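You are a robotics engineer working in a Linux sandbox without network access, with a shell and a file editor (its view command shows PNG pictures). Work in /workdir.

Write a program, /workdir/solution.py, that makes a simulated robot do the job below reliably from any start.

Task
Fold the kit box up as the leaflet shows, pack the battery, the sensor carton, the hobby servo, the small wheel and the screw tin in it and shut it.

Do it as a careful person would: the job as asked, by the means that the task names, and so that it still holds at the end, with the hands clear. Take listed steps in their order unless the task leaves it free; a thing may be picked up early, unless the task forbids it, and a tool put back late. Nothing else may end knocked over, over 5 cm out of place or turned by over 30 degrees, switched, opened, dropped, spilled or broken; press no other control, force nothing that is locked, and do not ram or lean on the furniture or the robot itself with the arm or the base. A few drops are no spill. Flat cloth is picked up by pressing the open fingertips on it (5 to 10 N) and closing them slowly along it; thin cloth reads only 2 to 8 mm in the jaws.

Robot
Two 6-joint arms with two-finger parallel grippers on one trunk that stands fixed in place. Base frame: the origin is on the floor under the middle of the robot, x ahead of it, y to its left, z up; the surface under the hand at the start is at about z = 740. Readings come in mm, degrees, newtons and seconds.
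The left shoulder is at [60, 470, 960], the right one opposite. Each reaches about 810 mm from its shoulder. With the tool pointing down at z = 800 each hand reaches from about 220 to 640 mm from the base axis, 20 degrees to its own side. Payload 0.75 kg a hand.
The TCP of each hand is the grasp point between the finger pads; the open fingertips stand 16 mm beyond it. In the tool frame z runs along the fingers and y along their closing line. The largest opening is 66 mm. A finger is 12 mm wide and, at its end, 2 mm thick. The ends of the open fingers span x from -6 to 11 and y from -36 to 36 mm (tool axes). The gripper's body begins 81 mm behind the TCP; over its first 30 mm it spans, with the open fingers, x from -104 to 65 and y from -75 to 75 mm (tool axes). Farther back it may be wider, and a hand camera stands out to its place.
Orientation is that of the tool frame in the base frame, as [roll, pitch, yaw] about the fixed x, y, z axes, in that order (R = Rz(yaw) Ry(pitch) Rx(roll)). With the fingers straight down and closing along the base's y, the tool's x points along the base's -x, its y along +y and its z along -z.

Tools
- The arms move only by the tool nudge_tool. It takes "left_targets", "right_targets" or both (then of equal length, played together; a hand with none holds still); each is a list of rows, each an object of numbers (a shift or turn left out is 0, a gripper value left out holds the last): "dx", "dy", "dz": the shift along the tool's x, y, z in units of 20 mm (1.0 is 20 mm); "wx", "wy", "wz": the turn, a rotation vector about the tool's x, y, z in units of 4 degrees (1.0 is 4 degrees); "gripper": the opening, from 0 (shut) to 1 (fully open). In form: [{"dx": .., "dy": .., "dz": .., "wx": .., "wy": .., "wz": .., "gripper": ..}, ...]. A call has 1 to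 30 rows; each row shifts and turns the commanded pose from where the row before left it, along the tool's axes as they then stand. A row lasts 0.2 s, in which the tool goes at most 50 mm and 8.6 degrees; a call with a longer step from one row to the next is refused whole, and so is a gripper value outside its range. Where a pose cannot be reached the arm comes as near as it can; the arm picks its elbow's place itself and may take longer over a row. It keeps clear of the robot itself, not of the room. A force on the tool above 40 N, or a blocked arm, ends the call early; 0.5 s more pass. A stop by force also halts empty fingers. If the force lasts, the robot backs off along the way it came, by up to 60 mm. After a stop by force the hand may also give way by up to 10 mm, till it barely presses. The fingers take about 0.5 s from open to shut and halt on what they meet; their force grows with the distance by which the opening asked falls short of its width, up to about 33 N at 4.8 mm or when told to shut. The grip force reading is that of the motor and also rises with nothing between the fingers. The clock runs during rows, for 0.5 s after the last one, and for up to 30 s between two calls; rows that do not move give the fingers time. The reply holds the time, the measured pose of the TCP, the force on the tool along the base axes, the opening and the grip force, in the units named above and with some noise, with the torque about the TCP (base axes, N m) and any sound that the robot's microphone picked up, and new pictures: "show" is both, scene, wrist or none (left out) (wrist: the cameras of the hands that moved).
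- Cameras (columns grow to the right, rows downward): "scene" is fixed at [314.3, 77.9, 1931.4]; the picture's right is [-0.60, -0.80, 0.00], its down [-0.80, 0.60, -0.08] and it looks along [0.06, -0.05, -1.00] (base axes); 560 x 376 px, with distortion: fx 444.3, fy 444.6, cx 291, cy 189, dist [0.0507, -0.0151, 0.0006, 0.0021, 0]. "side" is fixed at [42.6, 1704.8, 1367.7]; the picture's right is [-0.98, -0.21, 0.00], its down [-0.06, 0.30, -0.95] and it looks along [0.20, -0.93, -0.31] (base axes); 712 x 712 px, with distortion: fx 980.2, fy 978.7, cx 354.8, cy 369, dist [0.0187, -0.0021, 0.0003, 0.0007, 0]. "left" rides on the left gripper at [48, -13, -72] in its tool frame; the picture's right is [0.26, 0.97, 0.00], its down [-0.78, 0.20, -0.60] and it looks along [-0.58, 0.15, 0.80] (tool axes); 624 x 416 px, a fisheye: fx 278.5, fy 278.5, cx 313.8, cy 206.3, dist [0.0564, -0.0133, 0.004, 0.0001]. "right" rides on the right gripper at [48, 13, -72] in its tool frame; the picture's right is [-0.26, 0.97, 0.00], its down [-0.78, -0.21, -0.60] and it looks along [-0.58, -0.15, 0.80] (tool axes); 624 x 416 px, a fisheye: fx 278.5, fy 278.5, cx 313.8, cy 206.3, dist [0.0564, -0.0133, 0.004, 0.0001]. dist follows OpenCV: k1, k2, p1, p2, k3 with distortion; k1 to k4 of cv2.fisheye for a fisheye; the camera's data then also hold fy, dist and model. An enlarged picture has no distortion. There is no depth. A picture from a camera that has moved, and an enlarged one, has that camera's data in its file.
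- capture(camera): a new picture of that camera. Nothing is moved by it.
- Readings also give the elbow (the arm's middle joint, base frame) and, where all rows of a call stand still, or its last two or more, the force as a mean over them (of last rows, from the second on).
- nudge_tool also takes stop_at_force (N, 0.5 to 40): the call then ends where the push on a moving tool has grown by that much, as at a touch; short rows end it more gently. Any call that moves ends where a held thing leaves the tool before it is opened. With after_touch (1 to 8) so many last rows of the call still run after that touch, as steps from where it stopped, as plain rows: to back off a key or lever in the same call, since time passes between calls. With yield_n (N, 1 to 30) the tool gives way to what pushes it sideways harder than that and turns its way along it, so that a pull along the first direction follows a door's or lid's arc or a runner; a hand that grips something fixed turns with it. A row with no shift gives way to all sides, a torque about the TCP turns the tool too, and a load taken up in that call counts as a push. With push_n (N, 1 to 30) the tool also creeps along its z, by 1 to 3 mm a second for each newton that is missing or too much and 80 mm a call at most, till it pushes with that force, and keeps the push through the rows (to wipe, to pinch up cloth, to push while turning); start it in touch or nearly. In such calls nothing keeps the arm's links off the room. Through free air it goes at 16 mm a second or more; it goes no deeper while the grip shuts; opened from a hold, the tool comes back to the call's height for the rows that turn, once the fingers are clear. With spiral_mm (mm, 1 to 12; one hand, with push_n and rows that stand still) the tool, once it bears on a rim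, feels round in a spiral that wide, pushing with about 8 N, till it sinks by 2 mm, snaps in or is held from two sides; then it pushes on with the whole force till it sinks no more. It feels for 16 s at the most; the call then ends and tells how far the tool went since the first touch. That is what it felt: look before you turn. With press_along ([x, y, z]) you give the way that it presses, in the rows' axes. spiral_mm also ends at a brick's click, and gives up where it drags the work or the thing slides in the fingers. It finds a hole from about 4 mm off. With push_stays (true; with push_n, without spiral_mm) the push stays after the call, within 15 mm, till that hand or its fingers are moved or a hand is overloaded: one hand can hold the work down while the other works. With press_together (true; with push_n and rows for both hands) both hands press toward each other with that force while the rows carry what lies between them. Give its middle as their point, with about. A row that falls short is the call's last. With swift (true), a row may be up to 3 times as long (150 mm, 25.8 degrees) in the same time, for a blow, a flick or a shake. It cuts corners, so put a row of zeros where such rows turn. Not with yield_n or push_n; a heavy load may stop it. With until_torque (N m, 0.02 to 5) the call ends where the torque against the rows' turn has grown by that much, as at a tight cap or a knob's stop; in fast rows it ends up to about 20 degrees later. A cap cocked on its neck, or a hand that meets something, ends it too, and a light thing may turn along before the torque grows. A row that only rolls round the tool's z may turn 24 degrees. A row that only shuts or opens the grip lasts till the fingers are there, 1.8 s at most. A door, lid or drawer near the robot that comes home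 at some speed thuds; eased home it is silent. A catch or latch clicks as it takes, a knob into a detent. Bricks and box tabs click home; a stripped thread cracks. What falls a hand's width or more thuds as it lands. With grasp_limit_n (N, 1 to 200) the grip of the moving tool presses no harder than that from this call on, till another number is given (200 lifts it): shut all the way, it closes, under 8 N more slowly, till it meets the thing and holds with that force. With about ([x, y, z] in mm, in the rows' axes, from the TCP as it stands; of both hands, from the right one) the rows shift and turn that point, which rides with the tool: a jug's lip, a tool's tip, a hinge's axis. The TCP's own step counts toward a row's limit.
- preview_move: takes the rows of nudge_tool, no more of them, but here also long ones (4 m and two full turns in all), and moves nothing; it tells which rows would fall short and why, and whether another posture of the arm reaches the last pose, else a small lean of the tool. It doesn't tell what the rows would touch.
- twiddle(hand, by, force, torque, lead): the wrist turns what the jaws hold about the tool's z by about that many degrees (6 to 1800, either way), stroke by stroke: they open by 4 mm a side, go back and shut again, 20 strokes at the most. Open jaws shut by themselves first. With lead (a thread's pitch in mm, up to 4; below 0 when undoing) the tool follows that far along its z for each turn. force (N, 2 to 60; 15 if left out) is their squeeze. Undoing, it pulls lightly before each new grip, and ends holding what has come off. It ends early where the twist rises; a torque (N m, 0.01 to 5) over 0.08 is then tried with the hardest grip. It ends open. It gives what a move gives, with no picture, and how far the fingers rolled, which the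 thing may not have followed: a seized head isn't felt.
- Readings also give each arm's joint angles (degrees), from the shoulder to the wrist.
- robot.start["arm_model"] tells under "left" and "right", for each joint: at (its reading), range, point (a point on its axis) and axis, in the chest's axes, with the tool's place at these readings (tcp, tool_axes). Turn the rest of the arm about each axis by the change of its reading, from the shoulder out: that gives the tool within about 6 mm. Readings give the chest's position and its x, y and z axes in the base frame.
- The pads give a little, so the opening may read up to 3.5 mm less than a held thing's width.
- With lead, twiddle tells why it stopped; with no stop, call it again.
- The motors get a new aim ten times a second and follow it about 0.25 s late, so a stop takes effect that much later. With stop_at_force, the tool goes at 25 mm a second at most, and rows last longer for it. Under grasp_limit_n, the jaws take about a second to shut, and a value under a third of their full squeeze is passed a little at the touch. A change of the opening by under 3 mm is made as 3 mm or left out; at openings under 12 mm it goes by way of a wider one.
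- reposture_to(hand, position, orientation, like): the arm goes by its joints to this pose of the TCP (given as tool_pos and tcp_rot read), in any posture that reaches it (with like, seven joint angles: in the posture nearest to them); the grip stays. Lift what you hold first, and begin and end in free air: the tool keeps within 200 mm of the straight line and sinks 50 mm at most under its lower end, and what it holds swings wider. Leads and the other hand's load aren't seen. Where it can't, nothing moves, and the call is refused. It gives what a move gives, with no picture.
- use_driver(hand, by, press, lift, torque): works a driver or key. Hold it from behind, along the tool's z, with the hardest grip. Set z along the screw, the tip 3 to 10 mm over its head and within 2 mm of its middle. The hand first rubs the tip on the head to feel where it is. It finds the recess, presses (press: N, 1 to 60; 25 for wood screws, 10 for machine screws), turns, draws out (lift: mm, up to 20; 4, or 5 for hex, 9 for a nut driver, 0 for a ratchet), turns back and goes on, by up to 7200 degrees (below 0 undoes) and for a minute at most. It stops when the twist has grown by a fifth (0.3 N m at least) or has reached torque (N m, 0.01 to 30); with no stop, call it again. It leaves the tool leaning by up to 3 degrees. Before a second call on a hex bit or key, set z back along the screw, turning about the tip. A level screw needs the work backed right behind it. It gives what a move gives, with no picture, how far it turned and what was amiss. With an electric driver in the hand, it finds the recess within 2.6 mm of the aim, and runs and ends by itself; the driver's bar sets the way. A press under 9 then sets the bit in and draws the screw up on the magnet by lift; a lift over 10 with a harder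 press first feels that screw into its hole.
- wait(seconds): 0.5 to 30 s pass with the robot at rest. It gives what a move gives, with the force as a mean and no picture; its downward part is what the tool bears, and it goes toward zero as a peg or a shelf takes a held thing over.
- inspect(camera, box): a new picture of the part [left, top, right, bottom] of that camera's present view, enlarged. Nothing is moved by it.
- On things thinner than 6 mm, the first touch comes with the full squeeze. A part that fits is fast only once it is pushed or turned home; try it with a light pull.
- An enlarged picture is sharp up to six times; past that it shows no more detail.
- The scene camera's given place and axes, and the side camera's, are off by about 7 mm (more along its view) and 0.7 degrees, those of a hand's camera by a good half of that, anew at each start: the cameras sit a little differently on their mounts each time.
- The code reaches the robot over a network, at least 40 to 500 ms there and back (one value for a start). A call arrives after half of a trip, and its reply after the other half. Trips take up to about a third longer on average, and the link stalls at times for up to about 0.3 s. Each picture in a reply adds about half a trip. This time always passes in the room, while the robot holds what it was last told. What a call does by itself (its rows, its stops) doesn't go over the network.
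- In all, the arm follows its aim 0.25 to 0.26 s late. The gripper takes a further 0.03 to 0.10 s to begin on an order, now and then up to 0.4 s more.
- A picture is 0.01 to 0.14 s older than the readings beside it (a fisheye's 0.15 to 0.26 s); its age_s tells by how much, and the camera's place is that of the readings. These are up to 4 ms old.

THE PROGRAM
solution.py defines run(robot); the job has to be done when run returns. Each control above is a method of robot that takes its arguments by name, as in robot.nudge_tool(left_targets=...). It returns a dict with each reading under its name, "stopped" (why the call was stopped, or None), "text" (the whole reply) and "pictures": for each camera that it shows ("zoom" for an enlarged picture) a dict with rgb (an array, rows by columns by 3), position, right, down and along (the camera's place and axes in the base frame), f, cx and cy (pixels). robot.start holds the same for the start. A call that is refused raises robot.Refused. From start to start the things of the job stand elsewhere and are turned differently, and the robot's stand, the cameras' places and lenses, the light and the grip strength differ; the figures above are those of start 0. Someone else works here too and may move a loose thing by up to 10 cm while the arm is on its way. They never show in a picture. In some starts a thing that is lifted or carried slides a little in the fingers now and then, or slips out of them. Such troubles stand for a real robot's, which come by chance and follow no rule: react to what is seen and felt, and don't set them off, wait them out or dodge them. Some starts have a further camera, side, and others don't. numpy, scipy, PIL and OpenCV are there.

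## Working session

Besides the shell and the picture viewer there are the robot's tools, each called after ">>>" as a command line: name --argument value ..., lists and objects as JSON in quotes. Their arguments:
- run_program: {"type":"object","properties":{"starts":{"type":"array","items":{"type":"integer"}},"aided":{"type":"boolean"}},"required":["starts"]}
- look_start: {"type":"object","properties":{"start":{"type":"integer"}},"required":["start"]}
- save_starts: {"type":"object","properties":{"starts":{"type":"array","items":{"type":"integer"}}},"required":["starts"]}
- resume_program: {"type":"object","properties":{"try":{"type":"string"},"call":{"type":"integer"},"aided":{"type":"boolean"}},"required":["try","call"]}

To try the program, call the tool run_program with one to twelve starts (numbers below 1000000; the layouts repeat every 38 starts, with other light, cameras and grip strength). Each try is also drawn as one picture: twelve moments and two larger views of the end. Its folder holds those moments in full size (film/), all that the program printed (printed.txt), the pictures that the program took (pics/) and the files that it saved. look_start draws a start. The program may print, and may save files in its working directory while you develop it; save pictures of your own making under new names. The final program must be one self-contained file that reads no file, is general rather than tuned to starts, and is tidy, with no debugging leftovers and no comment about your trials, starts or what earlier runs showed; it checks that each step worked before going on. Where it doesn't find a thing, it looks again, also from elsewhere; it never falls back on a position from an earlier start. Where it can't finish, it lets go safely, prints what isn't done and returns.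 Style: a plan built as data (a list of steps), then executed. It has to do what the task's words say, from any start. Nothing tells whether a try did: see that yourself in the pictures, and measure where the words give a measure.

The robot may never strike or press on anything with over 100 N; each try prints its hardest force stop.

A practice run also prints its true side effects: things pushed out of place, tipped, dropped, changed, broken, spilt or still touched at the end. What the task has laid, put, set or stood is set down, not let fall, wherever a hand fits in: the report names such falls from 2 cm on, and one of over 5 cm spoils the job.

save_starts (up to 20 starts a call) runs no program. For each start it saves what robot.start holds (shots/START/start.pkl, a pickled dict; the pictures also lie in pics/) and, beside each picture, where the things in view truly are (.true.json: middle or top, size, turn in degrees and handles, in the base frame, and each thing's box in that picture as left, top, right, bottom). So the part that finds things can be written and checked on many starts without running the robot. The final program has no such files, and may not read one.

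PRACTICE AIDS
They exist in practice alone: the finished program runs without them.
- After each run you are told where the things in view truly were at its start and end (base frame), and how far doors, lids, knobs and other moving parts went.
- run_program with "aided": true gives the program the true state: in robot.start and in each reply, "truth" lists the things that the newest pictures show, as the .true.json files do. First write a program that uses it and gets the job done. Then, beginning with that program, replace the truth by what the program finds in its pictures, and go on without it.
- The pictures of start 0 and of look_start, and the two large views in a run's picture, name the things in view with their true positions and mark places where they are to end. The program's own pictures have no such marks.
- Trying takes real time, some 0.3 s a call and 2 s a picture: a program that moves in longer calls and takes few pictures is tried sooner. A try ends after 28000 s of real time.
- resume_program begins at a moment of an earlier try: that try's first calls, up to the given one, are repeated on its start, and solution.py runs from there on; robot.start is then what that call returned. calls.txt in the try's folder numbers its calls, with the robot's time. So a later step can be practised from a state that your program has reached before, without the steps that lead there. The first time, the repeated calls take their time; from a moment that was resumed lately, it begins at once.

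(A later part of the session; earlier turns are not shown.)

>>> run_program --starts '[211,212,213,214,215,216,218,219,220,221,222,223]'

```text
start 211: the program ran to its end; ended at 980 s after 287 calls; force stops 1, the hardest at 40 N; side effects: none; picture: runs/091_start211/film.png
truly, at the start (base frame, mm): kit box middle [330.0, 4.0, 741.0], turned -176.0 degrees; battery middle [435.0, 346.0, 749.0], turned 144.0 degrees; kit box inside top [330.0, 2.0, 743.0], turned -176.0 degrees; sensor carton middle [283.0, 450.0, 750.0], turned -53.0 degrees; hobby servo middle [291.0, 320.0, 750.0], turned -127.0 degrees; small wheel middle [457.0, -415.0, 750.0], turned -125.0 degrees; screw tin middle [259.0, -491.0, 750.0], turned 169.0 degrees; kit box inner wall middle [316.0, 186.0, 741.0], turned to -0.0 degrees (shut 90.0, open 0.0); kit box wall top middle [318.0, 157.0, 741.0], turned to -0.0 degrees (shut 90.0, open 0.0); kit box front wall middle [321.0, 127.0, 741.0], turned to -0.0 degrees (shut 90.0, open 0.0); kit box left front ear middle [438.0, 135.0, 741.0], turned to -0.0 degrees (shut 90.0, open 0.0); kit box right front ear middle [203.0, 117.0, 741.0], turned to -0.0 degrees (shut 90.0, open 0.0); kit box left side middle [448.0, 13.0, 741.0], turned to 0.0 degrees (shut 90.0, open 0.0); kit box back wall middle [340.0, -119.0, 741.0], turned to -0.0 degrees (shut 90.0, open 0.0); kit box right back ear middle [222.0, -127.0, 741.0], turned to 0.0 degrees (shut 90.0, open 0.0); kit box lid middle [349.0, -237.0, 741.0], turned to 0.0 degrees (shut 90.0, open 0.0)
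truly, at the end (base frame, mm): kit box middle [410.0, 27.0, 741.0], turned 180.0 degrees; kit box inside top [410.0, 25.0, 743.0], turned 180.0 degrees; sensor carton middle [449.0, 72.0, 753.0], turned -90.0 degrees; hobby servo middle [374.0, 78.0, 753.0], turned 179.0 degrees; small wheel middle [442.0, -25.0, 753.0], turned -44.0 degrees; screw tin middle [372.0, -34.0, 753.0], turned -97.0 degrees; kit box wall top middle [410.0, 121.0, 795.0], turned to 82.6 degrees (shut 90.0, open 0.0); kit box front wall middle [410.0, 124.0, 768.0], turned to 89.5 degrees (shut 90.0, open 0.0); kit box inner wall middle [410.0, 117.0, 769.0], turned to 96.6 degrees (shut 90.0, open 0.0); kit box lid flap middle [410.0, 112.0, 766.0], turned to 85.5 degrees (shut 90.0, open 0.0); kit box left front ear middle [472.0, 120.0, 767.0], turned to 89.6 degrees (shut 90.0, open 0.0); kit box lid middle [410.0, 20.0, 791.0], turned to 94.3 degrees (shut 90.0, open 0.0); kit box left side middle [501.0, 27.0, 768.0], turned to 91.1 degrees (shut 90.0, open 0.0); kit box left lid wing middle [495.0, 22.0, 770.0], turned to 94.5 degrees (shut 90.0, open 0.0); kit box right side middle [319.0, 28.0, 768.0], turned to 91.2 degrees (shut 90.0, open 0.0); kit box right lid wing middle [325.0, 23.0, 770.0], turned to 95.4 degrees (shut 90.0, open 0.0)
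truly, parts that move: kit box inner wall turns from 90 (shut) to 0 (open) degrees: -0 at the start, -0 to 109.5 on the way, 96.6 at the end; kit box wall top turns from 90 (shut) to 0 (open) degrees: -0 at the start, -0.1 to 95.8 on the way, 82.6 at the end; kit box front wall turns from 90 (shut) to 0 (open) degrees: -0 at the start, -0.2 to 90.5 on the way, 89.5 at the end; kit box left front ear turns from 90 (shut) to 0 (open) degrees: -0 at the start, -75.4 to 151 on the way, 89.6 at the end; kit box right front ear turns from 90 (shut) to 0 (open) degrees: -0 at the start, -71.1 to 149.6 on the way, 89.6 at the end; kit box left side turns from 90 (shut) to 0 (open) degrees: 0 at the start, 0 to 160 on the way, 91.1 at the end; kit box back wall turns from 90 (shut) to 0 (open) degrees: -0 at the start, -0.2 to 90.5 on the way, 87.8 at the end; kit box right back ear turns from 90 (shut) to 0 (open) degrees: 0 at the start, -71.1 to 155.1 on the way, 89.5 at the end
Trouble trying to fold up the far side: stopped in row 19 (right hand): the force on the tool passed its limit at 40 N (the readings are from after the stop); the commanded pose is now the measured one
The box is folded, packed and shut.

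start 212: the program ran to its end; ended at 960 s after 280 calls; force stops 0; side effects: none; picture: runs/091_start212/film.png
truly, at the start (base frame, mm): kit box middle [429.0, 70.0, 741.0], turned 171.0 degrees; battery middle [365.0, 445.0, 749.0], turned 44.0 degrees; kit box inside top [428.0, 68.0, 743.0], turned 171.0 degrees; sensor carton middle [641.0, 297.0, 750.0], turned -13.0 degrees; hobby servo middle [608.0, 443.0, 750.0], turned -3.0 degrees; small wheel middle [433.0, -469.0, 750.0], turned 156.0 degrees; screw tin middle [604.0, -312.0, 750.0], turned -126.0 degrees; kit box inner wall middle [456.0, 250.0, 741.0], turned to -0.0 degrees (shut 90.0, open 0.0); kit box wall top middle [452.0, 221.0, 741.0], turned to -0.0 degrees (shut 90.0, open 0.0); kit box front wall middle [447.0, 192.0, 741.0], turned to -0.0 degrees (shut 90.0, open 0.0); kit box right front ear middle [330.0, 209.0, 741.0], turned to -0.0 degrees (shut 90.0, open 0.0); kit box left front ear middle [564.0, 173.0, 741.0], turned to -0.0 degrees (shut 90.0, open 0.0); kit box right side middle [312.0, 88.0, 741.0], turned to 0.0 degrees (shut 90.0, open 0.0); kit box right back ear middle [294.0, -34.0, 741.0], turned to 0.0 degrees (shut 90.0, open 0.0); kit box right lid wing middle [285.0, -156.0, 741.0], turned to 0.0 degrees (shut 90.0, open 0.0); kit box left side middle [546.0, 52.0, 741.0], turned to 0.0 degrees (shut 90.0, open 0.0)
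truly, at the end (base frame, mm): kit box middle [410.0, 37.0, 741.0], turned 178.0 degrees; battery middle [380.0, 35.0, 752.0], turned -2.0 degrees; kit box inside top [410.0, 36.0, 743.0], turned 178.0 degrees; sensor carton middle [445.0, 76.0, 753.0], turned -93.0 degrees; hobby servo middle [374.0, 86.0, 753.0], turned -2.0 degrees; small wheel middle [443.0, -15.0, 753.0], turned -117.0 degrees; screw tin middle [373.0, -23.0, 753.0], turned -54.0 degrees; kit box wall top middle [413.0, 131.0, 795.0], turned to 81.6 degrees (shut 90.0, open 0.0); kit box front wall middle [413.0, 134.0, 768.0], turned to 89.5 degrees (shut 90.0, open 0.0); kit box inner wall middle [413.0, 127.0, 769.0], turned to 97.6 degrees (shut 90.0, open 0.0); kit box lid flap middle [412.0, 122.0, 766.0], turned to 85.6 degrees (shut 90.0, open 0.0); kit box right front ear middle [351.0, 132.0, 767.0], turned to 89.6 degrees (shut 90.0, open 0.0); kit box left front ear middle [475.0, 129.0, 768.0], turned to 89.6 degrees (shut 90.0, open 0.0); kit box lid middle [410.0, 30.0, 791.0], turned to 94.3 degrees (shut 90.0, open 0.0); kit box right side middle [319.0, 40.0, 768.0], turned to 91.2 degrees (shut 90.0, open 0.0); kit box right lid wing middle [325.0, 36.0, 770.0], turned to 96.4 degrees (shut 90.0, open 0.0)
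truly, parts that move: kit box inner wall turns from 90 (shut) to 0 (open) degrees: -0 at the start, -0 to 100.3 on the way, 97.6 at the end; kit box wall top turns from 90 (shut) to 0 (open) degrees: -0 at the start, -0.1 to 96.6 on the way, 81.6 at the end; kit box front wall turns from 90 (shut) to 0 (open) degrees: -0 at the start, -0.1 to 90.5 on the way, 89.5 at the end; kit box right front ear turns from 90 (shut) to 0 (open) degrees: -0 at the start, -70.4 to 150.9 on the way, 89.6 at the end; kit box left front ear turns from 90 (shut) to 0 (open) degrees: -0 at the start, -76.2 to 147.4 on the way, 89.6 at the end; kit box right side turns from 90 (shut) to 0 (open) degrees: 0 at the start, 0 to 158.5 on the way, 91.2 at the end; kit box right back ear turns from 90 (shut) to 0 (open) degrees: 0 at the start, -70.4 to 158.2 on the way, 89.5 at the end; kit box right lid wing turns from 90 (shut) to 0 (open) degrees: 0 at the start, 0 to 164.1 on the way, 96.4 at the end
The box is folded, packed and shut.

start 213: the program ran to its end; ended at 1099 s after 324 calls; force stops 0; side effects: none; picture: runs/091_start213/film.png
truly, at the start (base frame, mm): kit box middle [388.0, -22.0, 741.0], turned 158.0 degrees; battery middle [496.0, 399.0, 749.0], turned 43.0 degrees; kit box inside top [388.0, -24.0, 743.0], turned 158.0 degrees; sensor carton middle [345.0, 375.0, 750.0], turned 23.0 degrees; hobby servo middle [249.0, 221.0, 750.0], turned 84.0 degrees; small wheel middle [376.0, -479.0, 750.0], turned 24.0 degrees; screw tin middle [252.0, -434.0, 750.0], turned -109.0 degrees; kit box right front ear middle [324.0, 135.0, 741.0], turned to -0.0 degrees (shut 90.0, open 0.0); kit box front wall middle [434.0, 92.0, 741.0],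 turned to -0.0 degrees (shut 90.0, open 0.0); kit box wall top middle [445.0, 120.0, 741.0], turned to -0.0 degrees (shut 90.0, open 0.0); kit box right side middle [279.0, 22.0, 741.0], turned to 0.0 degrees (shut 90.0, open 0.0); kit box inner wall middle [456.0, 147.0, 741.0], turned to -0.0 degrees (shut 90.0, open 0.0); kit box back wall middle [343.0, -137.0, 741.0], turned to -0.0 degrees (shut 90.0, open 0.0); kit box right back ear middle [233.0, -92.0, 741.0], turned to 0.0 degrees (shut 90.0, open 0.0); kit box lid middle [299.0, -246.0, 741.0], turned to 0.0 degrees (shut 90.0, open 0.0); kit box left back ear middle [452.0, -180.0, 741.0], turned to 0.0 degrees (shut 90.0, open 0.0)
truly, at the end (base frame, mm): kit box middle [408.0, 39.0, 741.0], turned 179.0 degrees; battery middle [375.0, 35.0, 752.0], turned -1.0 degrees; kit box inside top [408.0, 37.0, 743.0], turned 179.0 degrees; sensor carton middle [442.0, 82.0, 753.0], turned -91.0 degrees; hobby servo middle [368.0, 86.0, 753.0], turned -1.0 degrees; small wheel middle [439.0, -13.0, 753.0], turned 116.0 degrees; screw tin middle [370.0, -22.0, 753.0], turned -28.0 degrees; kit box wall top middle [410.0, 132.0, 795.0], turned to 82.4 degrees (shut 90.0, open 0.0); kit box front wall middle [410.0, 136.0, 768.0], turned to 89.5 degrees (shut 90.0, open 0.0); kit box inner wall middle [409.0, 128.0, 769.0], turned to 96.7 degrees (shut 90.0, open 0.0); kit box lid flap middle [409.0, 124.0, 766.0], turned to 85.7 degrees (shut 90.0, open 0.0); kit box right front ear middle [348.0, 133.0, 767.0], turned to 89.6 degrees (shut 90.0, open 0.0); kit box left front ear middle [471.0, 131.0, 767.0], turned to 89.6 degrees (shut 90.0, open 0.0); kit box lid middle [408.0, 32.0, 791.0], turned to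 94.1 degrees (shut 90.0, open 0.0); kit box right side middle [317.0, 41.0, 768.0], turned to 91.1 degrees (shut 90.0, open 0.0); kit box right lid wing middle [323.0, 36.0, 770.0], turned to 96.5 degrees (shut 90.0, open 0.0)
truly, parts that move: kit box right front ear turns from 90 (shut) to 0 (open) degrees: -0 at the start, -70.7 to 153.3 on the way, 89.6 at the end; kit box front wall turns from 90 (shut) to 0 (open) degrees: -0 at the start, -0.1 to 90.5 on the way, 89.5 at the end; kit box wall top turns from 90 (shut) to 0 (open) degrees: -0 at the start, -0.2 to 95.7 on the way, 82.4 at the end; kit box right side turns from 90 (shut) to 0 (open) degrees: 0 at the start, 0 to 158.6 on the way, 91.1 at the end; kit box inner wall turns from 90 (shut) to 0 (open) degrees: -0 at the start, -0 to 100.1 on the way, 96.7 at the end; kit box back wall turns from 90 (shut) to 0 (open) degrees: -0 at the start, -0.4 to 90.5 on the way, 87.8 at the end; kit box right back ear turns from 90 (shut) to 0 (open) degrees: 0 at the start, -70.7 to 159.7 on the way, 90.7 at the end; kit box lid turns from 90 (shut) to 0 (open) degrees: 0 at the start, -2.8 to 94.1 on the way, 94.1 at the end
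Trouble trying to pack the battery: the battery is not properly in the fingers
The box is folded, packed and shut.

start 214: the program ran to its end; ended at 931 s after 262 calls; force stops 0; side effects: none; picture: runs/091_start214/film.png
truly, at the start (base frame, mm): kit box middle [407.0, 127.0, 741.0], turned -176.0 degrees; battery middle [467.0, 461.0, 749.0], turned -140.0 degrees; kit box inside top [407.0, 125.0, 743.0], turned -176.0 degrees; sensor carton middle [660.0, 325.0, 750.0], turned 65.0 degrees; hobby servo middle [316.0, 459.0, 750.0], turned 16.0 degrees; small wheel middle [365.0, -388.0, 750.0], turned 150.0 degrees; screw tin middle [567.0, -302.0, 750.0], turned 149.0 degrees; kit box inner wall middle [395.0, 309.0, 741.0], turned to -0.0 degrees (shut 90.0, open 0.0); kit box wall top middle [397.0, 280.0, 741.0], turned to -0.0 degrees (shut 90.0, open 0.0); kit box front wall middle [399.0, 250.0, 741.0], turned to -0.0 degrees (shut 90.0, open 0.0); kit box left front ear middle [516.0, 257.0, 741.0], turned to -0.0 degrees (shut 90.0, open 0.0); kit box right front ear middle [281.0, 241.0, 741.0], turned to -0.0 degrees (shut 90.0, open 0.0); kit box right back ear middle [297.0, -3.0, 741.0], turned to 0.0 degrees (shut 90.0, open 0.0); kit box right lid wing middle [316.0, -124.0, 741.0], turned to 0.0 degrees (shut 90.0, open 0.0); kit box back wall middle [415.0, 4.0, 741.0], turned to -0.0 degrees (shut 90.0, open 0.0); kit box left side middle [525.0, 135.0, 741.0], turned to 0.0 degrees (shut 90.0, open 0.0)
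truly, at the end (base frame, mm): kit box middle [408.0, 29.0, 741.0], turned -180.0 degrees; battery middle [379.0, 25.0, 752.0], turned 180.0 degrees; kit box inside top [408.0, 28.0, 743.0], turned -180.0 degrees; sensor carton middle [446.0, 75.0, 753.0], turned -90.0 degrees; hobby servo middle [373.0, 75.0, 753.0], turned 0.0 degrees; small wheel middle [440.0, -22.0, 753.0], turned 165.0 degrees; screw tin middle [372.0, -28.0, 753.0], turned -139.0 degrees; kit box wall top middle [408.0, 123.0, 795.0], turned to 81.8 degrees (shut 90.0, open 0.0); kit box front wall middle [408.0, 126.0, 768.0], turned to 89.5 degrees (shut 90.0, open 0.0); kit box inner wall middle [408.0, 119.0, 769.0], turned to 97.3 degrees (shut 90.0, open 0.0); kit box lid flap middle [408.0, 115.0, 766.0], turned to 85.8 degrees (shut 90.0, open 0.0); kit box right front ear middle [346.0, 123.0, 767.0], turned to 89.6 degrees (shut 90.0, open 0.0); kit box left front ear middle [470.0, 123.0, 768.0], turned to 89.6 degrees (shut 90.0, open 0.0); kit box lid middle [408.0, 22.0, 791.0], turned to 94.0 degrees (shut 90.0, open 0.0); kit box right side middle [317.0, 29.0, 768.0], turned to 91.2 degrees (shut 90.0, open 0.0); kit box right lid wing middle [324.0, 25.0, 771.0], turned to 96.3 degrees (shut 90.0, open 0.0)
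truly, parts that move: kit box inner wall turns from 90 (shut) to 0 (open) degrees: -0 at the start, -0 to 100.1 on the way, 97.3 at the end; kit box wall top turns from 90 (shut) to 0 (open) degrees: -0 at the start, -1 to 96.2 on the way, 81.8 at the end; kit box front wall turns from 90 (shut) to 0 (open) degrees: -0 at the start, -0.1 to 90.5 on the way, 89.5 at the end; kit box left front ear turns from 90 (shut) to 0 (open) degrees: -0 at the start, -76.1 to 148.7 on the way, 89.6 at the end; kit box right front ear turns from 90 (shut) to 0 (open) degrees: -0 at the start, -72.6 to 152.8 on the way, 89.6 at the end; kit box right back ear turns from 90 (shut) to 0 (open) degrees: 0 at the start, -72.5 to 156.6 on the way, 90.8 at the end; kit box right lid wing turns from 90 (shut) to 0 (open) degrees: 0 at the start, 0 to 163.3 on the way, 96.3 at the end; kit box back wall turns from 90 (shut) to 0 (open) degrees: -0 at the start, -0.2 to 90.5 on the way, 87.8 at the end
The box is folded, packed and shut.

start 215: the program ran to its end; ended at 943 s after 286 calls; force stops 0; side effects: none; picture: runs/091_start215/film.png
truly, at the start (base frame, mm): kit box middle [354.0, 150.0, 741.0], turned -178.0 degrees; battery middle [370.0, 424.0, 749.0], turned -57.0 degrees; kit box inside top [354.0, 148.0, 743.0], turned -178.0 degrees; sensor carton middle [422.0, 522.0, 750.0], turned 12.0 degrees; hobby servo middle [481.0, 387.0, 750.0], turned 78.0 degrees; small wheel middle [281.0, -290.0, 750.0], turned -90.0 degrees; screw tin middle [373.0, -337.0, 750.0], turned -33.0 degrees; kit box back wall middle [357.0, 27.0, 741.0], turned to -0.0 degrees (shut 90.0, open 0.0); kit box lid middle [361.0, -91.0, 741.0], turned to 0.0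 degrees (shut 90.0, open 0.0); kit box right back ear middle [239.0, 24.0, 741.0], turned to 0.0 degrees (shut 90.0, open 0.0); kit box left back ear middle [475.0, 31.0, 741.0], turned to 0.0 degrees (shut 90.0, open 0.0); kit box right lid wing middle [253.0, -98.0, 741.0], turned to 0.0 degrees (shut 90.0, open 0.0); kit box inner wall middle [348.0, 332.0, 741.0], turned to -0.0 degrees (shut 90.0, open 0.0); kit box left lid wing middle [469.0, -92.0, 741.0], turned to 0.0 degrees (shut 90.0, open 0.0); kit box wall top middle [349.0, 303.0, 741.0], turned to -0.0 degrees (shut 90.0, open 0.0); kit box front wall middle [350.0, 273.0, 741.0], turned to -0.0 degrees (shut 90.0, open 0.0)
truly, at the end (base frame, mm): kit box middle [412.0, 34.0, 741.0], turned 179.0 degrees; battery middle [382.0, 27.0, 752.0], turned 0.0 degrees; kit box inside top [412.0, 32.0, 743.0], turned 179.0 degrees; sensor carton middle [449.0, 75.0, 753.0], turned -91.0 degrees; hobby servo middle [375.0, 85.0, 753.0], turned 0.0 degrees; small wheel middle [445.0, -17.0, 753.0], turned -48.0 degrees; screw tin middle [374.0, -24.0, 753.0], turned -17.0 degrees; kit box wall top middle [413.0, 127.0, 795.0], turned to 80.9 degrees (shut 90.0, open 0.0); kit box front wall middle [413.0, 130.0, 768.0], turned to 89.6 degrees (shut 90.0, open 0.0); kit box inner wall middle [413.0, 123.0, 769.0], turned to 98.2 degrees (shut 90.0, open 0.0); kit box lid flap middle [413.0, 119.0, 766.0], turned to 85.7 degrees (shut 90.0, open 0.0); kit box right front ear middle [351.0, 128.0, 768.0], turned to 89.6 degrees (shut 90.0, open 0.0); kit box left front ear middle [475.0, 126.0, 767.0], turned to 89.6 degrees (shut 90.0, open 0.0); kit box lid middle [412.0, 27.0, 791.0], turned to 94.2 degrees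 (shut 90.0, open 0.0); kit box right side middle [321.0, 35.0, 768.0], turned to 90.7 degrees (shut 90.0, open 0.0); kit box right lid wing middle [327.0, 30.0, 770.0], turned to 94.8 degrees (shut 90.0, open 0.0)
truly, parts that move: kit box back wall turns from 90 (shut) to 0 (open) degrees: -0 at the start, -0.2 to 90.5 on the way, 87.8 at the end; kit box lid turns from 90 (shut) to 0 (open) degrees: 0 at the start, -2.6 to 94.2 on the way, 94.2 at the end; kit box right back ear turns from 90 (shut) to 0 (open) degrees: 0 at the start, -73.8 to 157.1 on the way, 89.7 at the end; kit box left back ear turns from 90 (shut) to 0 (open) degrees: 0 at the start, -76.1 to 155.7 on the way, 89.5 at the end; kit box right lid wing turns from 90 (shut) to 0 (open) degrees: 0 at the start, 0 to 161.8 on the way, 94.8 at the end; kit box inner wall turns from 90 (shut) to 0 (open) degrees: -0 at the start, -0 to 100.5 on the way, 98.2 at the end; kit box left lid wing turns from 90 (shut) to 0 (open) degrees: 0 at the start, 0 to 172 on the way, 102.1 at the end; kit box wall top turns from 90 (shut) to 0 (open) degrees: -0 at the start, -0.1 to 91.2 on the way, 80.9 at the end
Trouble trying to pack the hobby servo: stopped in row 13 (left hand): the held thing left the tool; the commanded pose is now the measured one
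The box is folded, packed and shut.

start 216: the program ran to its end; ended at 25 s after 21 calls; force stops 0; side effects: none; picture: runs/091_start216/film.png
truly, at the start (base frame, mm): kit box middle [471.0, 143.0, 741.0], turned 168.0 degrees; battery middle [345.0, 443.0, 749.0], turned 130.0 degrees; kit box inside top [471.0, 141.0, 743.0], turned 168.0 degrees; sensor carton middle [467.0, 542.0, 750.0], turned -9.0 degrees; hobby servo middle [558.0, 436.0, 750.0], turned 84.0 degrees; small wheel middle [563.0, -297.0, 750.0], turned -73.0 degrees; screw tin middle [324.0, -390.0, 750.0], turned 87.0 degrees; kit box right front ear middle [382.0, 287.0, 741.0], turned to -0.0 degrees (shut 90.0, open 0.0); kit box wall top middle [504.0, 292.0, 741.0], turned to -0.0 degrees (shut 90.0, open 0.0); kit box front wall middle [498.0, 263.0, 741.0], turned to -0.0 degrees (shut 90.0, open 0.0); kit box inner wall middle [510.0, 321.0, 741.0], turned to -0.0 degrees (shut 90.0, open 0.0); kit box right side middle [356.0, 168.0, 741.0], turned to 0.0 degrees (shut 90.0, open 0.0); kit box right lid wing middle [314.0, -74.0, 741.0], turned to 0.0 degrees (shut 90.0, open 0.0); kit box right back ear middle [330.0, 48.0, 741.0], turned to 0.0 degrees (shut 90.0, open 0.0); kit box lid middle [420.0, -93.0, 741.0], turned to 0.0 degrees (shut 90.0, open 0.0); kit box back wall middle [445.0, 22.0, 741.0], turned to -0.0 degrees (shut 90.0, open 0.0)
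truly, at the end (base frame, mm): kit box middle [471.0, 143.0, 741.0], turned 168.0 degrees; battery middle [345.0, 443.0, 749.0], turned 130.0 degrees; kit box inside top [471.0, 141.0, 743.0], turned 168.0 degrees; sensor carton middle [467.0, 542.0, 750.0], turned -9.0 degrees; hobby servo middle [558.0, 436.0, 750.0], turned 84.0 degrees; small wheel middle [563.0, -297.0, 750.0], turned -73.0 degrees; screw tin middle [324.0, -390.0, 750.0], turned 87.0 degrees; kit box right side middle [356.0, 168.0, 741.0], turned to 0.0 degrees (shut 90.0, open 0.0); kit box right front ear middle [382.0, 287.0, 741.0], turned to -0.0 degrees (shut 90.0, open 0.0); kit box right lid wing middle [314.0, -74.0, 741.0], turned to 0.0 degrees (shut 90.0, open 0.0); kit box lid flap middle [396.0, -204.0, 741.0], turned to 0.0 degrees (shut 90.0, open 0.0); kit box right back ear middle [330.0, 48.0, 741.0], turned to 0.0 degrees (shut 90.0, open 0.0); kit box lid middle [420.0, -93.0, 741.0], turned to 0.0 degrees (shut 90.0, open 0.0)
truly, parts that move: kit box right front ear turns from 90 (shut) to 0 (open) degrees: -0 at the start, -0 to -0 on the way, -0 at the end; kit box wall top turns from 90 (shut) to 0 (open) degrees: -0 at the start, -0 to -0 on the way, -0 at the end; kit box front wall turns from 90 (shut) to 0 (open) degrees: -0 at the start, -0 to -0 on the way, -0 at the end; kit box inner wall turns from 90 (shut) to 0 (open) degrees: -0 at the start, -0 to -0 on the way, -0 at the end; kit box right side turns from 90 (shut) to 0 (open) degrees: 0 at the start, 0 to 0 on the way, 0 at the end; kit box right lid wing turns from 90 (shut) to 0 (open) degrees: 0 at the start, 0 to 0 on the way, 0 at the end; kit box right back ear turns from 90 (shut) to 0 (open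) degrees: 0 at the start, 0 to 0 on the way, 0 at the end; kit box lid turns from 90 (shut) to 0 (open) degrees: 0 at the start, 0 to 0 on the way, 0 at the end
Trouble trying to find the blank and the things: the blank is not in sight
Trouble trying to find the blank and the things: the blank is not in sight
Trouble trying to find the blank and the things: the blank is not in sight
Trouble trying to find the blank and the things: the blank is not in sight
Trouble trying to find the blank and the things: the blank is not in sight
Trouble trying to find the blank and the things: the blank is not in sight
Trouble trying to find the blank and the things: the blank is not in sight
Not done: find the blank and the things; make room around the blank; fold up the far side; fold up the near side; fold in the near front ear; fold in the far front ear; set the sides upright; fold up the front wall; fold down the inner wall; fold in the far back ear; fold in the near back ear; fold up the near wing; fold up the far wing; fold up the flap; slide the box between the hands; pack the battery; pack the sensor carton; pack the hobby servo; pack the small wheel; pack the screw tin; shut the lid

start 218: the program ran to its end; ended at 892 s after 260 calls; force stops 0; side effects: none; picture: runs/091_start218/film.png
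truly, at the start (base frame, mm): kit box middle [410.0, 100.0, 741.0], turned 157.0 degrees; battery middle [602.0, 284.0, 749.0], turned 41.0 degrees; kit box inside top [409.0, 99.0, 743.0], turned 157.0 degrees; sensor carton middle [393.0, 406.0, 750.0], turned 6.0 degrees; hobby servo middle [479.0, 385.0, 750.0], turned -86.0 degrees; small wheel middle [298.0, -429.0, 750.0], turned -99.0 degrees; screw tin middle [436.0, -412.0, 750.0], turned -8.0 degrees; kit box lid middle [315.0, -122.0, 741.0], turned to 0.0 degrees (shut 90.0, open 0.0); kit box back wall middle [362.0, -13.0, 741.0], turned to -0.0 degrees (shut 90.0, open 0.0); kit box left lid wing middle [413.0, -167.0, 741.0], turned to 0.0 degrees (shut 90.0, open 0.0); kit box front wall middle [458.0, 214.0, 741.0], turned to -0.0 degrees (shut 90.0, open 0.0); kit box right front ear middle [350.0, 259.0, 741.0], turned to -0.0 degrees (shut 90.0, open 0.0); kit box wall top middle [470.0, 241.0, 741.0], turned to -0.0 degrees (shut 90.0, open 0.0); kit box right lid wing middle [215.0, -83.0, 741.0], turned to 0.0 degrees (shut 90.0, open 0.0); kit box inner wall middle [482.0, 268.0, 741.0], turned to -0.0 degrees (shut 90.0, open 0.0); kit box left back ear middle [470.0, -59.0, 741.0], turned to 0.0 degrees (shut 90.0, open 0.0)
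truly, at the end (base frame, mm): kit box middle [415.0, 37.0, 741.0], turned 180.0 degrees; battery middle [385.0, 33.0, 752.0], turned 1.0 degrees; kit box inside top [415.0, 36.0, 743.0], turned 180.0 degrees; sensor carton middle [452.0, 82.0, 753.0], turned -90.0 degrees; hobby servo middle [377.0, 85.0, 753.0], turned 179.0 degrees; small wheel middle [450.0, -13.0, 753.0], turned -19.0 degrees; screw tin middle [380.0, -21.0, 753.0], turned 73.0 degrees; kit box wall top middle [415.0, 131.0, 795.0], turned to 81.6 degrees (shut 90.0, open 0.0); kit box front wall middle [415.0, 134.0, 768.0], turned to 89.5 degrees (shut 90.0, open 0.0); kit box inner wall middle [415.0, 127.0, 769.0], turned to 97.6 degrees (shut 90.0, open 0.0); kit box lid flap middle [415.0, 123.0, 767.0], turned to 85.9 degrees (shut 90.0, open 0.0); kit box right front ear middle [353.0, 131.0, 767.0], turned to 89.6 degrees (shut 90.0, open 0.0); kit box left front ear middle [477.0, 131.0, 768.0], turned to 89.6 degrees (shut 90.0, open 0.0); kit box lid middle [415.0, 30.0, 792.0], turned to 94.0 degrees (shut 90.0, open 0.0); kit box right lid wing middle [330.0, 33.0, 771.0], turned to 97.4 degrees (shut 90.0, open 0.0); kit box left lid wing middle [498.0, 33.0, 771.0], turned to 100.5 degrees (shut 90.0, open 0.0)
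truly, parts that move: kit box lid turns from 90 (shut) to 0 (open) degrees: 0 at the start, -2.8 to 94 on the way, 94 at the end; kit box back wall turns from 90 (shut) to 0 (open) degrees: -0 at the start, -0.2 to 90.5 on the way, 87.8 at the end; kit box left lid wing turns from 90 (shut) to 0 (open) degrees: 0 at the start, 0 to 171.7 on the way, 100.5 at the end; kit box front wall turns from 90 (shut) to 0 (open) degrees: -0 at the start, -0.1 to 90.5 on the way, 89.5 at the end; kit box right front ear turns from 90 (shut) to 0 (open) degrees: -0 at the start, -71.9 to 150.5 on the way, 89.6 at the end; kit box wall top turns from 90 (shut) to 0 (open) degrees: -0 at the start, -0.1 to 95.9 on the way, 81.6 at the end; kit box right lid wing turns from 90 (shut) to 0 (open) degrees: 0 at the start, 0 to 165.6 on the way, 97.4 at the end; kit box inner wall turns from 90 (shut) to 0 (open) degrees: -0 at the start, -0 to 100 on the way, 97.6 at the end
The box is folded, packed and shut.

start 219: the program ran to its end; ended at 984 s after 301 calls; force stops 0; side effects: none; picture: runs/091_start219/film.png
truly, at the start (base frame, mm): kit box middle [427.0, 59.0, 741.0], turned -175.0 degrees; battery middle [477.0, 355.0, 749.0], turned 21.0 degrees; kit box inside top [428.0, 57.0, 743.0], turned -175.0 degrees; sensor carton middle [601.0, 319.0, 750.0], turned 172.0 degrees; hobby servo middle [730.0, 236.0, 750.0], turned -24.0 degrees; small wheel middle [432.0, -441.0, 750.0], turned 69.0 degrees; screw tin middle [313.0, -299.0, 750.0], turned -54.0 degrees; kit box right front ear middle [299.0, 170.0, 741.0], turned to -0.0 degrees (shut 90.0, open 0.0); kit box right back ear middle [321.0, -74.0, 741.0], turned to 0.0 degrees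 (shut 90.0, open 0.0); kit box front wall middle [416.0, 181.0, 741.0], turned to -0.0 degrees (shut 90.0, open 0.0); kit box wall top middle [413.0, 211.0, 741.0], turned to -0.0 degrees (shut 90.0, open 0.0); kit box right side middle [310.0, 48.0, 741.0], turned to 0.0 degrees (shut 90.0, open 0.0); kit box inner wall middle [411.0, 240.0, 741.0], turned to -0.0 degrees (shut 90.0, open 0.0); kit box right lid wing middle [342.0, -195.0, 741.0], turned to 0.0 degrees (shut 90.0, open 0.0); kit box back wall middle [439.0, -64.0, 741.0], turned to -0.0 degrees (shut 90.0, open 0.0); kit box lid middle [450.0, -182.0, 741.0], turned to 0.0 degrees (shut 90.0, open 0.0)
truly, at the end (base frame, mm): kit box middle [403.0, 20.0, 741.0], turned 178.0 degrees; battery middle [373.0, 16.0, 752.0], turned -2.0 degrees; kit box inside top [403.0, 18.0, 743.0], turned 178.0 degrees; sensor carton middle [439.0, 62.0, 753.0], turned 88.0 degrees; hobby servo middle [367.0, 69.0, 753.0], turned 178.0 degrees; small wheel middle [433.0, -28.0, 753.0], turned 152.0 degrees; screw tin middle [365.0, -41.0, 753.0], turned -14.0 degrees; kit box wall top middle [405.0, 113.0, 795.0], turned to 83.4 degrees (shut 90.0, open 0.0); kit box front wall middle [405.0, 116.0, 768.0], turned to 89.5 degrees (shut 90.0, open 0.0); kit box inner wall middle [405.0, 109.0, 769.0], turned to 95.8 degrees (shut 90.0, open 0.0); kit box lid flap middle [405.0, 105.0, 767.0], turned to 85.9 degrees (shut 90.0, open 0.0); kit box right front ear middle [344.0, 115.0, 767.0], turned to 89.6 degrees (shut 90.0, open 0.0); kit box left front ear middle [467.0, 111.0, 768.0], turned to 89.6 degrees (shut 90.0, open 0.0); kit box lid middle [403.0, 12.0, 792.0], turned to 94.0 degrees (shut 90.0, open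 0.0); kit box right lid wing middle [319.0, 18.0, 771.0], turned to 97.7 degrees (shut 90.0, open 0.0); kit box right side middle [312.0, 22.0, 768.0], turned to 91.1 degrees (shut 90.0, open 0.0)
truly, parts that move: kit box right front ear turns from 90 (shut) to 0 (open) degrees: -0 at the start, -72.8 to 152.6 on the way, 89.6 at the end; kit box right back ear turns from 90 (shut) to 0 (open) degrees: 0 at the start, -72.8 to 157.5 on the way, 89.8 at the end; kit box front wall turns from 90 (shut) to 0 (open) degrees: -0 at the start, -0.1 to 90.5 on the way, 89.5 at the end; kit box wall top turns from 90 (shut) to 0 (open) degrees: -0 at the start, -0.9 to 96.2 on the way, 83.4 at the end; kit box right side turns from 90 (shut) to 0 (open) degrees: 0 at the start, 0 to 159.2 on the way, 91.1 at the end; kit box inner wall turns from 90 (shut) to 0 (open) degrees: -0 at the start, -0 to 99.9 on the way, 95.8 at the end; kit box right lid wing turns from 90 (shut) to 0 (open) degrees: 0 at the start, 0 to 163.5 on the way, 97.7 at the end; kit box back wall turns from 90 (shut) to 0 (open) degrees: -0 at the start, -0.2 to 90.5 on the way, 87.8 at the end
Trouble trying to pack the battery: stopped in row 7 (left hand): the held thing left the tool; the commanded pose is now the measured one
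The box is folded, packed and shut.

start 220: the program ran to its end; ended at 1329 s after 356 calls; force stops 0; side effects: none; picture: runs/091_start220/film.png
truly, at the start (base frame, mm): kit box middle [467.0, 163.0, 741.0], turned 173.0 degrees; battery middle [387.0, 580.0, 749.0], turned -115.0 degrees; kit box inside top [466.0, 162.0, 743.0], turned 173.0 degrees; sensor carton middle [495.0, 482.0, 750.0], turned 148.0 degrees; hobby servo middle [317.0, 533.0, 750.0], turned -94.0 degrees; small wheel middle [354.0, -270.0, 750.0], turned 145.0 degrees; screw tin middle [532.0, -266.0, 750.0], turned -24.0 degrees; kit box right back ear middle [335.0, 55.0, 741.0], turned to 0.0 degrees (shut 90.0, open 0.0); kit box right lid wing middle [332.0, -67.0, 741.0], turned to 0.0 degrees (shut 90.0, open 0.0); kit box back wall middle [453.0, 41.0, 741.0], turned to -0.0 degrees (shut 90.0, open 0.0); kit box right side middle [349.0, 177.0, 741.0], turned to 0.0 degrees (shut 90.0, open 0.0); kit box right front ear middle [363.0, 299.0, 741.0], turned to -0.0 degrees (shut 90.0, open 0.0); kit box lid middle [439.0, -76.0, 741.0], turned to 0.0 degrees (shut 90.0, open 0.0); kit box inner wall middle [487.0, 345.0, 741.0], turned to -0.0 degrees (shut 90.0, open 0.0); kit box wall top middle [484.0, 316.0, 741.0], turned to -0.0 degrees (shut 90.0, open 0.0); kit box front wall middle [480.0, 286.0, 741.0], turned to -0.0 degrees (shut 90.0, open 0.0)
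truly, at the end (base frame, mm): kit box middle [426.0, -92.0, 741.0], turned -174.0 degrees; battery middle [394.0, -99.0, 752.0], turned -174.0 degrees; kit box inside top [426.0, -94.0, 743.0], turned -174.0 degrees; sensor carton middle [453.0, -45.0, 753.0], turned 96.0 degrees; hobby servo middle [387.0, 24.0, 750.0], turned -179.0 degrees; small wheel middle [462.0, -140.0, 753.0], turned 147.0 degrees; screw tin middle [395.0, -156.0, 753.0], turned 55.0 degrees; kit box wall top middle [416.0, 1.0, 795.0], turned to 86.8 degrees (shut 90.0, open 0.0); kit box lid flap middle [416.0, -7.0, 782.0], turned to 89.5 degrees (shut 90.0, open 0.0); kit box lid middle [426.0, -99.0, 799.0], turned to 89.7 degrees (shut 90.0, open 0.0); kit box inner wall middle [416.0, -3.0, 769.0], turned to 92.4 degrees (shut 90.0, open 0.0); kit box front wall middle [415.0, 4.0, 768.0], turned to 89.5 degrees (shut 90.0, open 0.0); kit box right front ear middle [354.0, -6.0, 767.0], turned to 89.6 degrees (shut 90.0, open 0.0); kit box left front ear middle [477.0, 7.0, 767.0], turned to 89.6 degrees (shut 90.0, open 0.0); kit box right lid wing middle [342.0, -104.0, 778.0], turned to 96.1 degrees (shut 90.0, open 0.0); kit box left lid wing middle [510.0, -86.0, 778.0], turned to 95.4 degrees (shut 90.0, open 0.0)
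truly, parts that move: kit box right back ear turns from 90 (shut) to 0 (open) degrees: 0 at the start, -73.9 to 158.2 on the way, 90 at the end; kit box right lid wing turns from 90 (shut) to 0 (open) degrees: 0 at the start, 0 to 162.2 on the way, 96.1 at the end; kit box back wall turns from 90 (shut) to 0 (open) degrees: -0 at the start, -0.8 to 90.5 on the way, 87.5 at the end; kit box right side turns from 90 (shut) to 0 (open) degrees: 0 at the start, 0 to 159.6 on the way, 91.1 at the end; kit box right front ear turns from 90 (shut) to 0 (open) degrees: -0 at the start, -73.9 to 154.6 on the way, 89.6 at the end; kit box lid turns from 90 (shut) to 0 (open) degrees: 0 at the start, -2.6 to 89.7 on the way, 89.7 at the end; kit box inner wall turns from 90 (shut) to 0 (open) degrees: -0 at the start, -0 to 99.8 on the way, 92.4 at the end; kit box wall top turns from 90 (shut) to 0 (open) degrees: -0 at the start, -0.1 to 95.8 on the way, 86.8 at the end
Trouble trying to pack the small wheel: the box is not where it was
Trouble trying to shut the lid: the left arm cannot reach [425. -24. 803.]
Trouble trying to shut the lid: the left arm cannot reach [416. -32. 803.]
Trouble trying to shut the lid: the left arm cannot reach [410. -32. 796.]
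Trouble trying to shut the lid: the left arm cannot reach [410. -15. 796.]
Trouble trying to shut the lid: the left arm cannot reach [410. -14. 796.]
Trouble trying to shut the lid: the left arm cannot reach [409. -13. 796.]
Trouble trying to shut the lid: the left arm cannot reach [409. -13. 796.]
Not done: shut the lid

start 221: the program ran to its end; ended at 1068 s after 318 calls; force stops 0; side effects: none; picture: runs/091_start221/film.png
truly, at the start (base frame, mm): kit box middle [329.0, 48.0, 741.0], turned 166.0 degrees; battery middle [341.0, 312.0, 749.0], turned 0.0 degrees; kit box inside top [328.0, 46.0, 743.0], turned 166.0 degrees; sensor carton middle [496.0, 259.0, 750.0], turned 135.0 degrees; hobby servo middle [264.0, 382.0, 750.0], turned -126.0 degrees; small wheel middle [449.0, -327.0, 750.0], turned 4.0 degrees; screw tin middle [443.0, -408.0, 750.0], turned 172.0 degrees; kit box front wall middle [359.0, 167.0, 741.0], turned to -0.0 degrees (shut 90.0, open 0.0); kit box wall top middle [366.0, 196.0, 741.0], turned to -0.0 degrees (shut 90.0, open 0.0); kit box right front ear middle [244.0, 195.0, 741.0], turned to -0.0 degrees (shut 90.0, open 0.0); kit box back wall middle [299.0, -72.0, 741.0], turned to -0.0 degrees (shut 90.0, open 0.0); kit box inner wall middle [373.0, 225.0, 741.0], turned to -0.0 degrees (shut 90.0, open 0.0); kit box right back ear middle [185.0, -43.0, 741.0], turned to 0.0 degrees (shut 90.0, open 0.0); kit box right side middle [214.0, 76.0, 741.0], turned to 0.0 degrees (shut 90.0, open 0.0); kit box lid middle [271.0, -186.0, 741.0], turned to 0.0 degrees (shut 90.0, open 0.0); kit box left back ear middle [414.0, -100.0, 741.0], turned to 0.0 degrees (shut 90.0, open 0.0)
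truly, at the end (base frame, mm): kit box middle [411.0, 39.0, 741.0], turned 177.0 degrees; battery middle [381.0, 36.0, 752.0], turned -2.0 degrees; kit box inside top [411.0, 37.0, 743.0], turned 177.0 degrees; sensor carton middle [449.0, 81.0, 753.0], turned 87.0 degrees; hobby servo middle [374.0, 91.0, 753.0], turned 179.0 degrees; small wheel middle [440.0, -9.0, 753.0], turned 79.0 degrees; screw tin middle [369.0, -16.0, 753.0], turned -109.0 degrees; kit box wall top middle [415.0, 132.0, 795.0], turned to 82.3 degrees (shut 90.0, open 0.0); kit box front wall middle [416.0, 136.0, 768.0], turned to 89.5 degrees (shut 90.0, open 0.0); kit box inner wall middle [415.0, 129.0, 769.0], turned to 96.9 degrees (shut 90.0, open 0.0); kit box lid flap middle [415.0, 124.0, 768.0], turned to 86.3 degrees (shut 90.0, open 0.0); kit box right front ear middle [354.0, 135.0, 768.0], turned to 89.6 degrees (shut 90.0, open 0.0); kit box left front ear middle [477.0, 130.0, 767.0], turned to 89.6 degrees (shut 90.0, open 0.0); kit box lid middle [411.0, 32.0, 792.0], turned to 93.5 degrees (shut 90.0, open 0.0); kit box right lid wing middle [326.0, 39.0, 772.0], turned to 96.5 degrees (shut 90.0, open 0.0); kit box left lid wing middle [495.0, 31.0, 772.0], turned to 98.6 degrees (shut 90.0, open 0.0)
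truly, parts that move: kit box front wall turns from 90 (shut) to 0 (open) degrees: -0 at the start, -0.2 to 90.5 on the way, 89.5 at the end; kit box wall top turns from 90 (shut) to 0 (open) degrees: -0 at the start, -0.2 to 96.3 on the way, 82.3 at the end; kit box right front ear turns from 90 (shut) to 0 (open) degrees: -0 at the start, -73.6 to 149.9 on the way, 89.6 at the end; kit box back wall turns from 90 (shut) to 0 (open) degrees: -0 at the start, -0.2 to 90.5 on the way, 87.8 at the end; kit box inner wall turns from 90 (shut) to 0 (open) degrees: -0 at the start, -0 to 99.9 on the way, 96.9 at the end; kit box right back ear turns from 90 (shut) to 0 (open) degrees: 0 at the start, -73.6 to 156.9 on the way, 90.5 at the end; kit box right side turns from 90 (shut) to 0 (open) degrees: 0 at the start, 0 to 159.5 on the way, 90.8 at the end; kit box lid turns from 90 (shut) to 0 (open) degrees: 0 at the start, -2.5 to 93.5 on the way, 93.5 at the end
The box is folded, packed and shut.

start 222: the program ran to its end; ended at 1242 s after 360 calls; force stops 0; side effects: kit screws was dropped, not set down; screw tin was let fall 6 cm into its place; picture: runs/091_start222/film.png
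truly, at the start (base frame, mm): kit box middle [373.0, 77.0, 741.0], turned 150.0 degrees; battery middle [381.0, 442.0, 749.0], turned -167.0 degrees; kit box inside top [372.0, 75.0, 743.0], turned 150.0 degrees; sensor carton middle [504.0, 413.0, 750.0], turned -152.0 degrees; hobby servo middle [245.0, 517.0, 750.0], turned 53.0 degrees; small wheel middle [346.0, -332.0, 750.0], turned 93.0 degrees; screw tin middle [429.0, -372.0, 750.0], turned 171.0 degrees; kit box inner wall middle [465.0, 234.0, 741.0], turned to -0.0 degrees (shut 90.0, open 0.0); kit box wall top middle [450.0, 209.0, 741.0], turned to -0.0 degrees (shut 90.0, open 0.0); kit box back wall middle [310.0, -30.0, 741.0], turned to -0.0 degrees (shut 90.0, open 0.0); kit box lid middle [251.0, -131.0, 741.0], turned to 0.0 degrees (shut 90.0, open 0.0); kit box right front ear middle [333.0, 242.0, 741.0], turned to -0.0 degrees (shut 90.0, open 0.0); kit box front wall middle [435.0, 183.0, 741.0], turned to -0.0 degrees (shut 90.0, open 0.0); kit box right back ear middle [209.0, 31.0, 741.0], turned to 0.0 degrees (shut 90.0, open 0.0); kit box left back ear middle [412.0, -89.0, 741.0], turned to 0.0 degrees (shut 90.0, open 0.0); kit box right lid wing middle [156.0, -80.0, 741.0], turned to 0.0 degrees (shut 90.0, open 0.0)
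truly, at the end (base frame, mm): kit box middle [382.0, 23.0, 741.0], turned 178.0 degrees; battery middle [351.0, 21.0, 752.0], turned 178.0 degrees; kit box inside top [382.0, 22.0, 743.0], turned 178.0 degrees; sensor carton middle [417.0, 64.0, 753.0], turned -92.0 degrees; hobby servo middle [344.0, 72.0, 753.0], turned -2.0 degrees; small wheel middle [414.0, -30.0, 753.0], turned 135.0 degrees; screw tin middle [468.0, -331.0, 764.0], turned -77.0 degrees; kit box lid flap middle [370.0, -318.0, 762.0], turned to 65.5 degrees (shut 90.0, open 0.0); kit box right lid wing middle [289.0, -218.0, 762.0], turned to 96.4 degrees (shut 90.0, open 0.0); kit box lid middle [373.0, -218.0, 742.0], turned to -0.1 degrees (shut 90.0, open 0.0); kit box left lid wing middle [456.0, -224.0, 762.0], turned to 100.7 degrees (shut 90.0, open 0.0); kit box wall top middle [385.0, 117.0, 795.0], turned to 81.8 degrees (shut 90.0, open 0.0); kit box right front ear middle [324.0, 119.0, 767.0], turned to 89.6 degrees (shut 90.0, open 0.0); kit box front wall middle [386.0, 120.0, 768.0], turned to 89.5 degrees (shut 90.0, open 0.0); kit box inner wall middle [385.0, 113.0, 769.0], turned to 97.3 degrees (shut 90.0, open 0.0); kit box left front ear middle [447.0, 114.0, 767.0], turned to 89.6 degrees (shut 90.0, open 0.0)
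truly, parts that move: kit box inner wall turns from 90 (shut) to 0 (open) degrees: -0 at the start, -0 to 100 on the way, 97.3 at the end; kit box wall top turns from 90 (shut) to 0 (open) degrees: -0 at the start, -0.2 to 96.5 on the way, 81.8 at the end; kit box back wall turns from 90 (shut) to 0 (open) degrees: -0 at the start, -0.2 to 0.2 on the way, 0.1 at the end; kit box lid turns from 90 (shut) to 0 (open) degrees: 0 at the start, -0.2 to 1.3 on the way, -0.1 at the end; kit box right front ear turns from 90 (shut) to 0 (open) degrees: -0 at the start, -72.9 to 152.8 on the way, 89.6 at the end; kit box front wall turns from 90 (shut) to 0 (open) degrees: -0 at the start, -0.2 to 90.5 on the way, 89.5 at the end; kit box right back ear turns from 90 (shut) to 0 (open) degrees: 0 at the start, -72.8 to 160 on the way, 93.1 at the end; kit box left back ear turns from 90 (shut) to 0 (open) degrees: 0 at the start, -75.6 to 155.5 on the way, 89.9 at the end
Trouble trying to pack the screw tin: the screw tin is not properly in the fingers
Trouble trying to pack the screw tin: stopped in row 15 (right hand): the held thing left the tool; the commanded pose is now the measured one
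Trouble trying to pack the screw tin: the screw tin is not in sight
Trouble trying to pack the screw tin: the screw tin is not in sight
Trouble trying to pack the screw tin: the screw tin is not in sight
Trouble trying to pack the screw tin: the screw tin is not in sight
Trouble trying to pack the screw tin: the screw tin is not in sight
Not done: pack the screw tin; shut the lid

start 223: the program ran to its end; ended at 1094 s after 323 calls; force stops 1, the hardest at 40 N; side effects: none; picture: runs/091_start223/film.png
truly, at the start (base frame, mm): kit box middle [370.0, -22.0, 741.0], turned 177.0 degrees; battery middle [520.0, 248.0, 749.0], turned 104.0 degrees; kit box inside top [370.0, -24.0, 743.0], turned 177.0 degrees; sensor carton middle [500.0, 388.0, 750.0], turned -111.0 degrees; hobby servo middle [299.0, 259.0, 750.0], turned 36.0 degrees; small wheel middle [472.0, -421.0, 750.0], turned -177.0 degrees; screw tin middle [626.0, -257.0, 750.0], turned 76.0 degrees; kit box inner wall middle [379.0, 160.0, 741.0], turned to -0.0 degrees (shut 90.0, open 0.0); kit box wall top middle [378.0, 131.0, 741.0], turned to -0.0 degrees (shut 90.0, open 0.0); kit box front wall middle [376.0, 101.0, 741.0], turned to -0.0 degrees (shut 90.0, open 0.0); kit box back wall middle [363.0, -145.0, 741.0], turned to -0.0 degrees (shut 90.0, open 0.0); kit box right front ear middle [258.0, 106.0, 741.0], turned to -0.0 degrees (shut 90.0, open 0.0); kit box right back ear middle [246.0, -139.0, 741.0], turned to 0.0 degrees (shut 90.0, open 0.0); kit box right side middle [252.0, -16.0, 741.0], turned to 0.0 degrees (shut 90.0, open 0.0); kit box left front ear middle [494.0, 94.0, 741.0], turned to -0.0 degrees (shut 90.0, open 0.0); kit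 box left back ear middle [481.0, -151.0, 741.0], turned to 0.0 degrees (shut 90.0, open 0.0)
truly, at the end (base frame, mm): kit box middle [410.0, 35.0, 741.0], turned 179.0 degrees; battery middle [382.0, 32.0, 752.0], turned 179.0 degrees; kit box inside top [410.0, 34.0, 743.0], turned 179.0 degrees; sensor carton middle [447.0, 82.0, 753.0], turned 88.0 degrees; hobby servo middle [373.0, 83.0, 753.0], turned 0.0 degrees; small wheel middle [444.0, -19.0, 753.0], turned -96.0 degrees; screw tin middle [374.0, -25.0, 753.0], turned 151.0 degrees; kit box wall top middle [413.0, 129.0, 795.0], turned to 83.6 degrees (shut 90.0, open 0.0); kit box front wall middle [413.0, 132.0, 768.0], turned to 89.5 degrees (shut 90.0, open 0.0); kit box inner wall middle [413.0, 125.0, 769.0], turned to 95.6 degrees (shut 90.0, open 0.0); kit box lid flap middle [412.0, 120.0, 766.0], turned to 85.6 degrees (shut 90.0, open 0.0); kit box right front ear middle [351.0, 130.0, 767.0], turned to 89.6 degrees (shut 90.0, open 0.0); kit box left front ear middle [474.0, 127.0, 768.0], turned to 89.6 degrees (shut 90.0, open 0.0); kit box lid middle [410.0, 28.0, 791.0], turned to 94.3 degrees (shut 90.0, open 0.0); kit box left lid wing middle [493.0, 29.0, 771.0], turned to 100.7 degrees (shut 90.0, open 0.0); kit box right lid wing middle [326.0, 33.0, 770.0], turned to 96.9 degrees (shut 90.0, open 0.0)
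truly, parts that move: kit box inner wall turns from 90 (shut) to 0 (open) degrees: -0 at the start, -0 to 100.2 on the way, 95.6 at the end; kit box wall top turns from 90 (shut) to 0 (open) degrees: -0 at the start, -0.1 to 96.2 on the way, 83.6 at the end; kit box front wall turns from 90 (shut) to 0 (open) degrees: -0 at the start, -0.1 to 90.5 on the way, 89.5 at the end; kit box back wall turns from 90 (shut) to 0 (open) degrees: -0 at the start, -0.2 to 90.5 on the way, 87.8 at the end; kit box right front ear turns from 90 (shut) to 0 (open) degrees: -0 at the start, -71.1 to 151.9 on the way, 89.6 at the end; kit box right back ear turns from 90 (shut) to 0 (open) degrees: 0 at the start, -71.1 to 158.2 on the way, 89.8 at the end; kit box right side turns from 90 (shut) to 0 (open) degrees: 0 at the start, 0 to 158.7 on the way, 91.2 at the end; kit box left front ear turns from 90 (shut) to 0 (open) degrees: -0 at the start, -75.1 to 149.6 on the way, 89.6 at the end
Trouble trying to slide the box between the hands: stopped in row 7 (left hand): the force on the tool passed its limit at 40 N (the readings are from after the stop); the commanded pose is now the measured one
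Trouble trying to pack the battery: the battery is not properly in the fingers
The box is folded, packed and shut.
```

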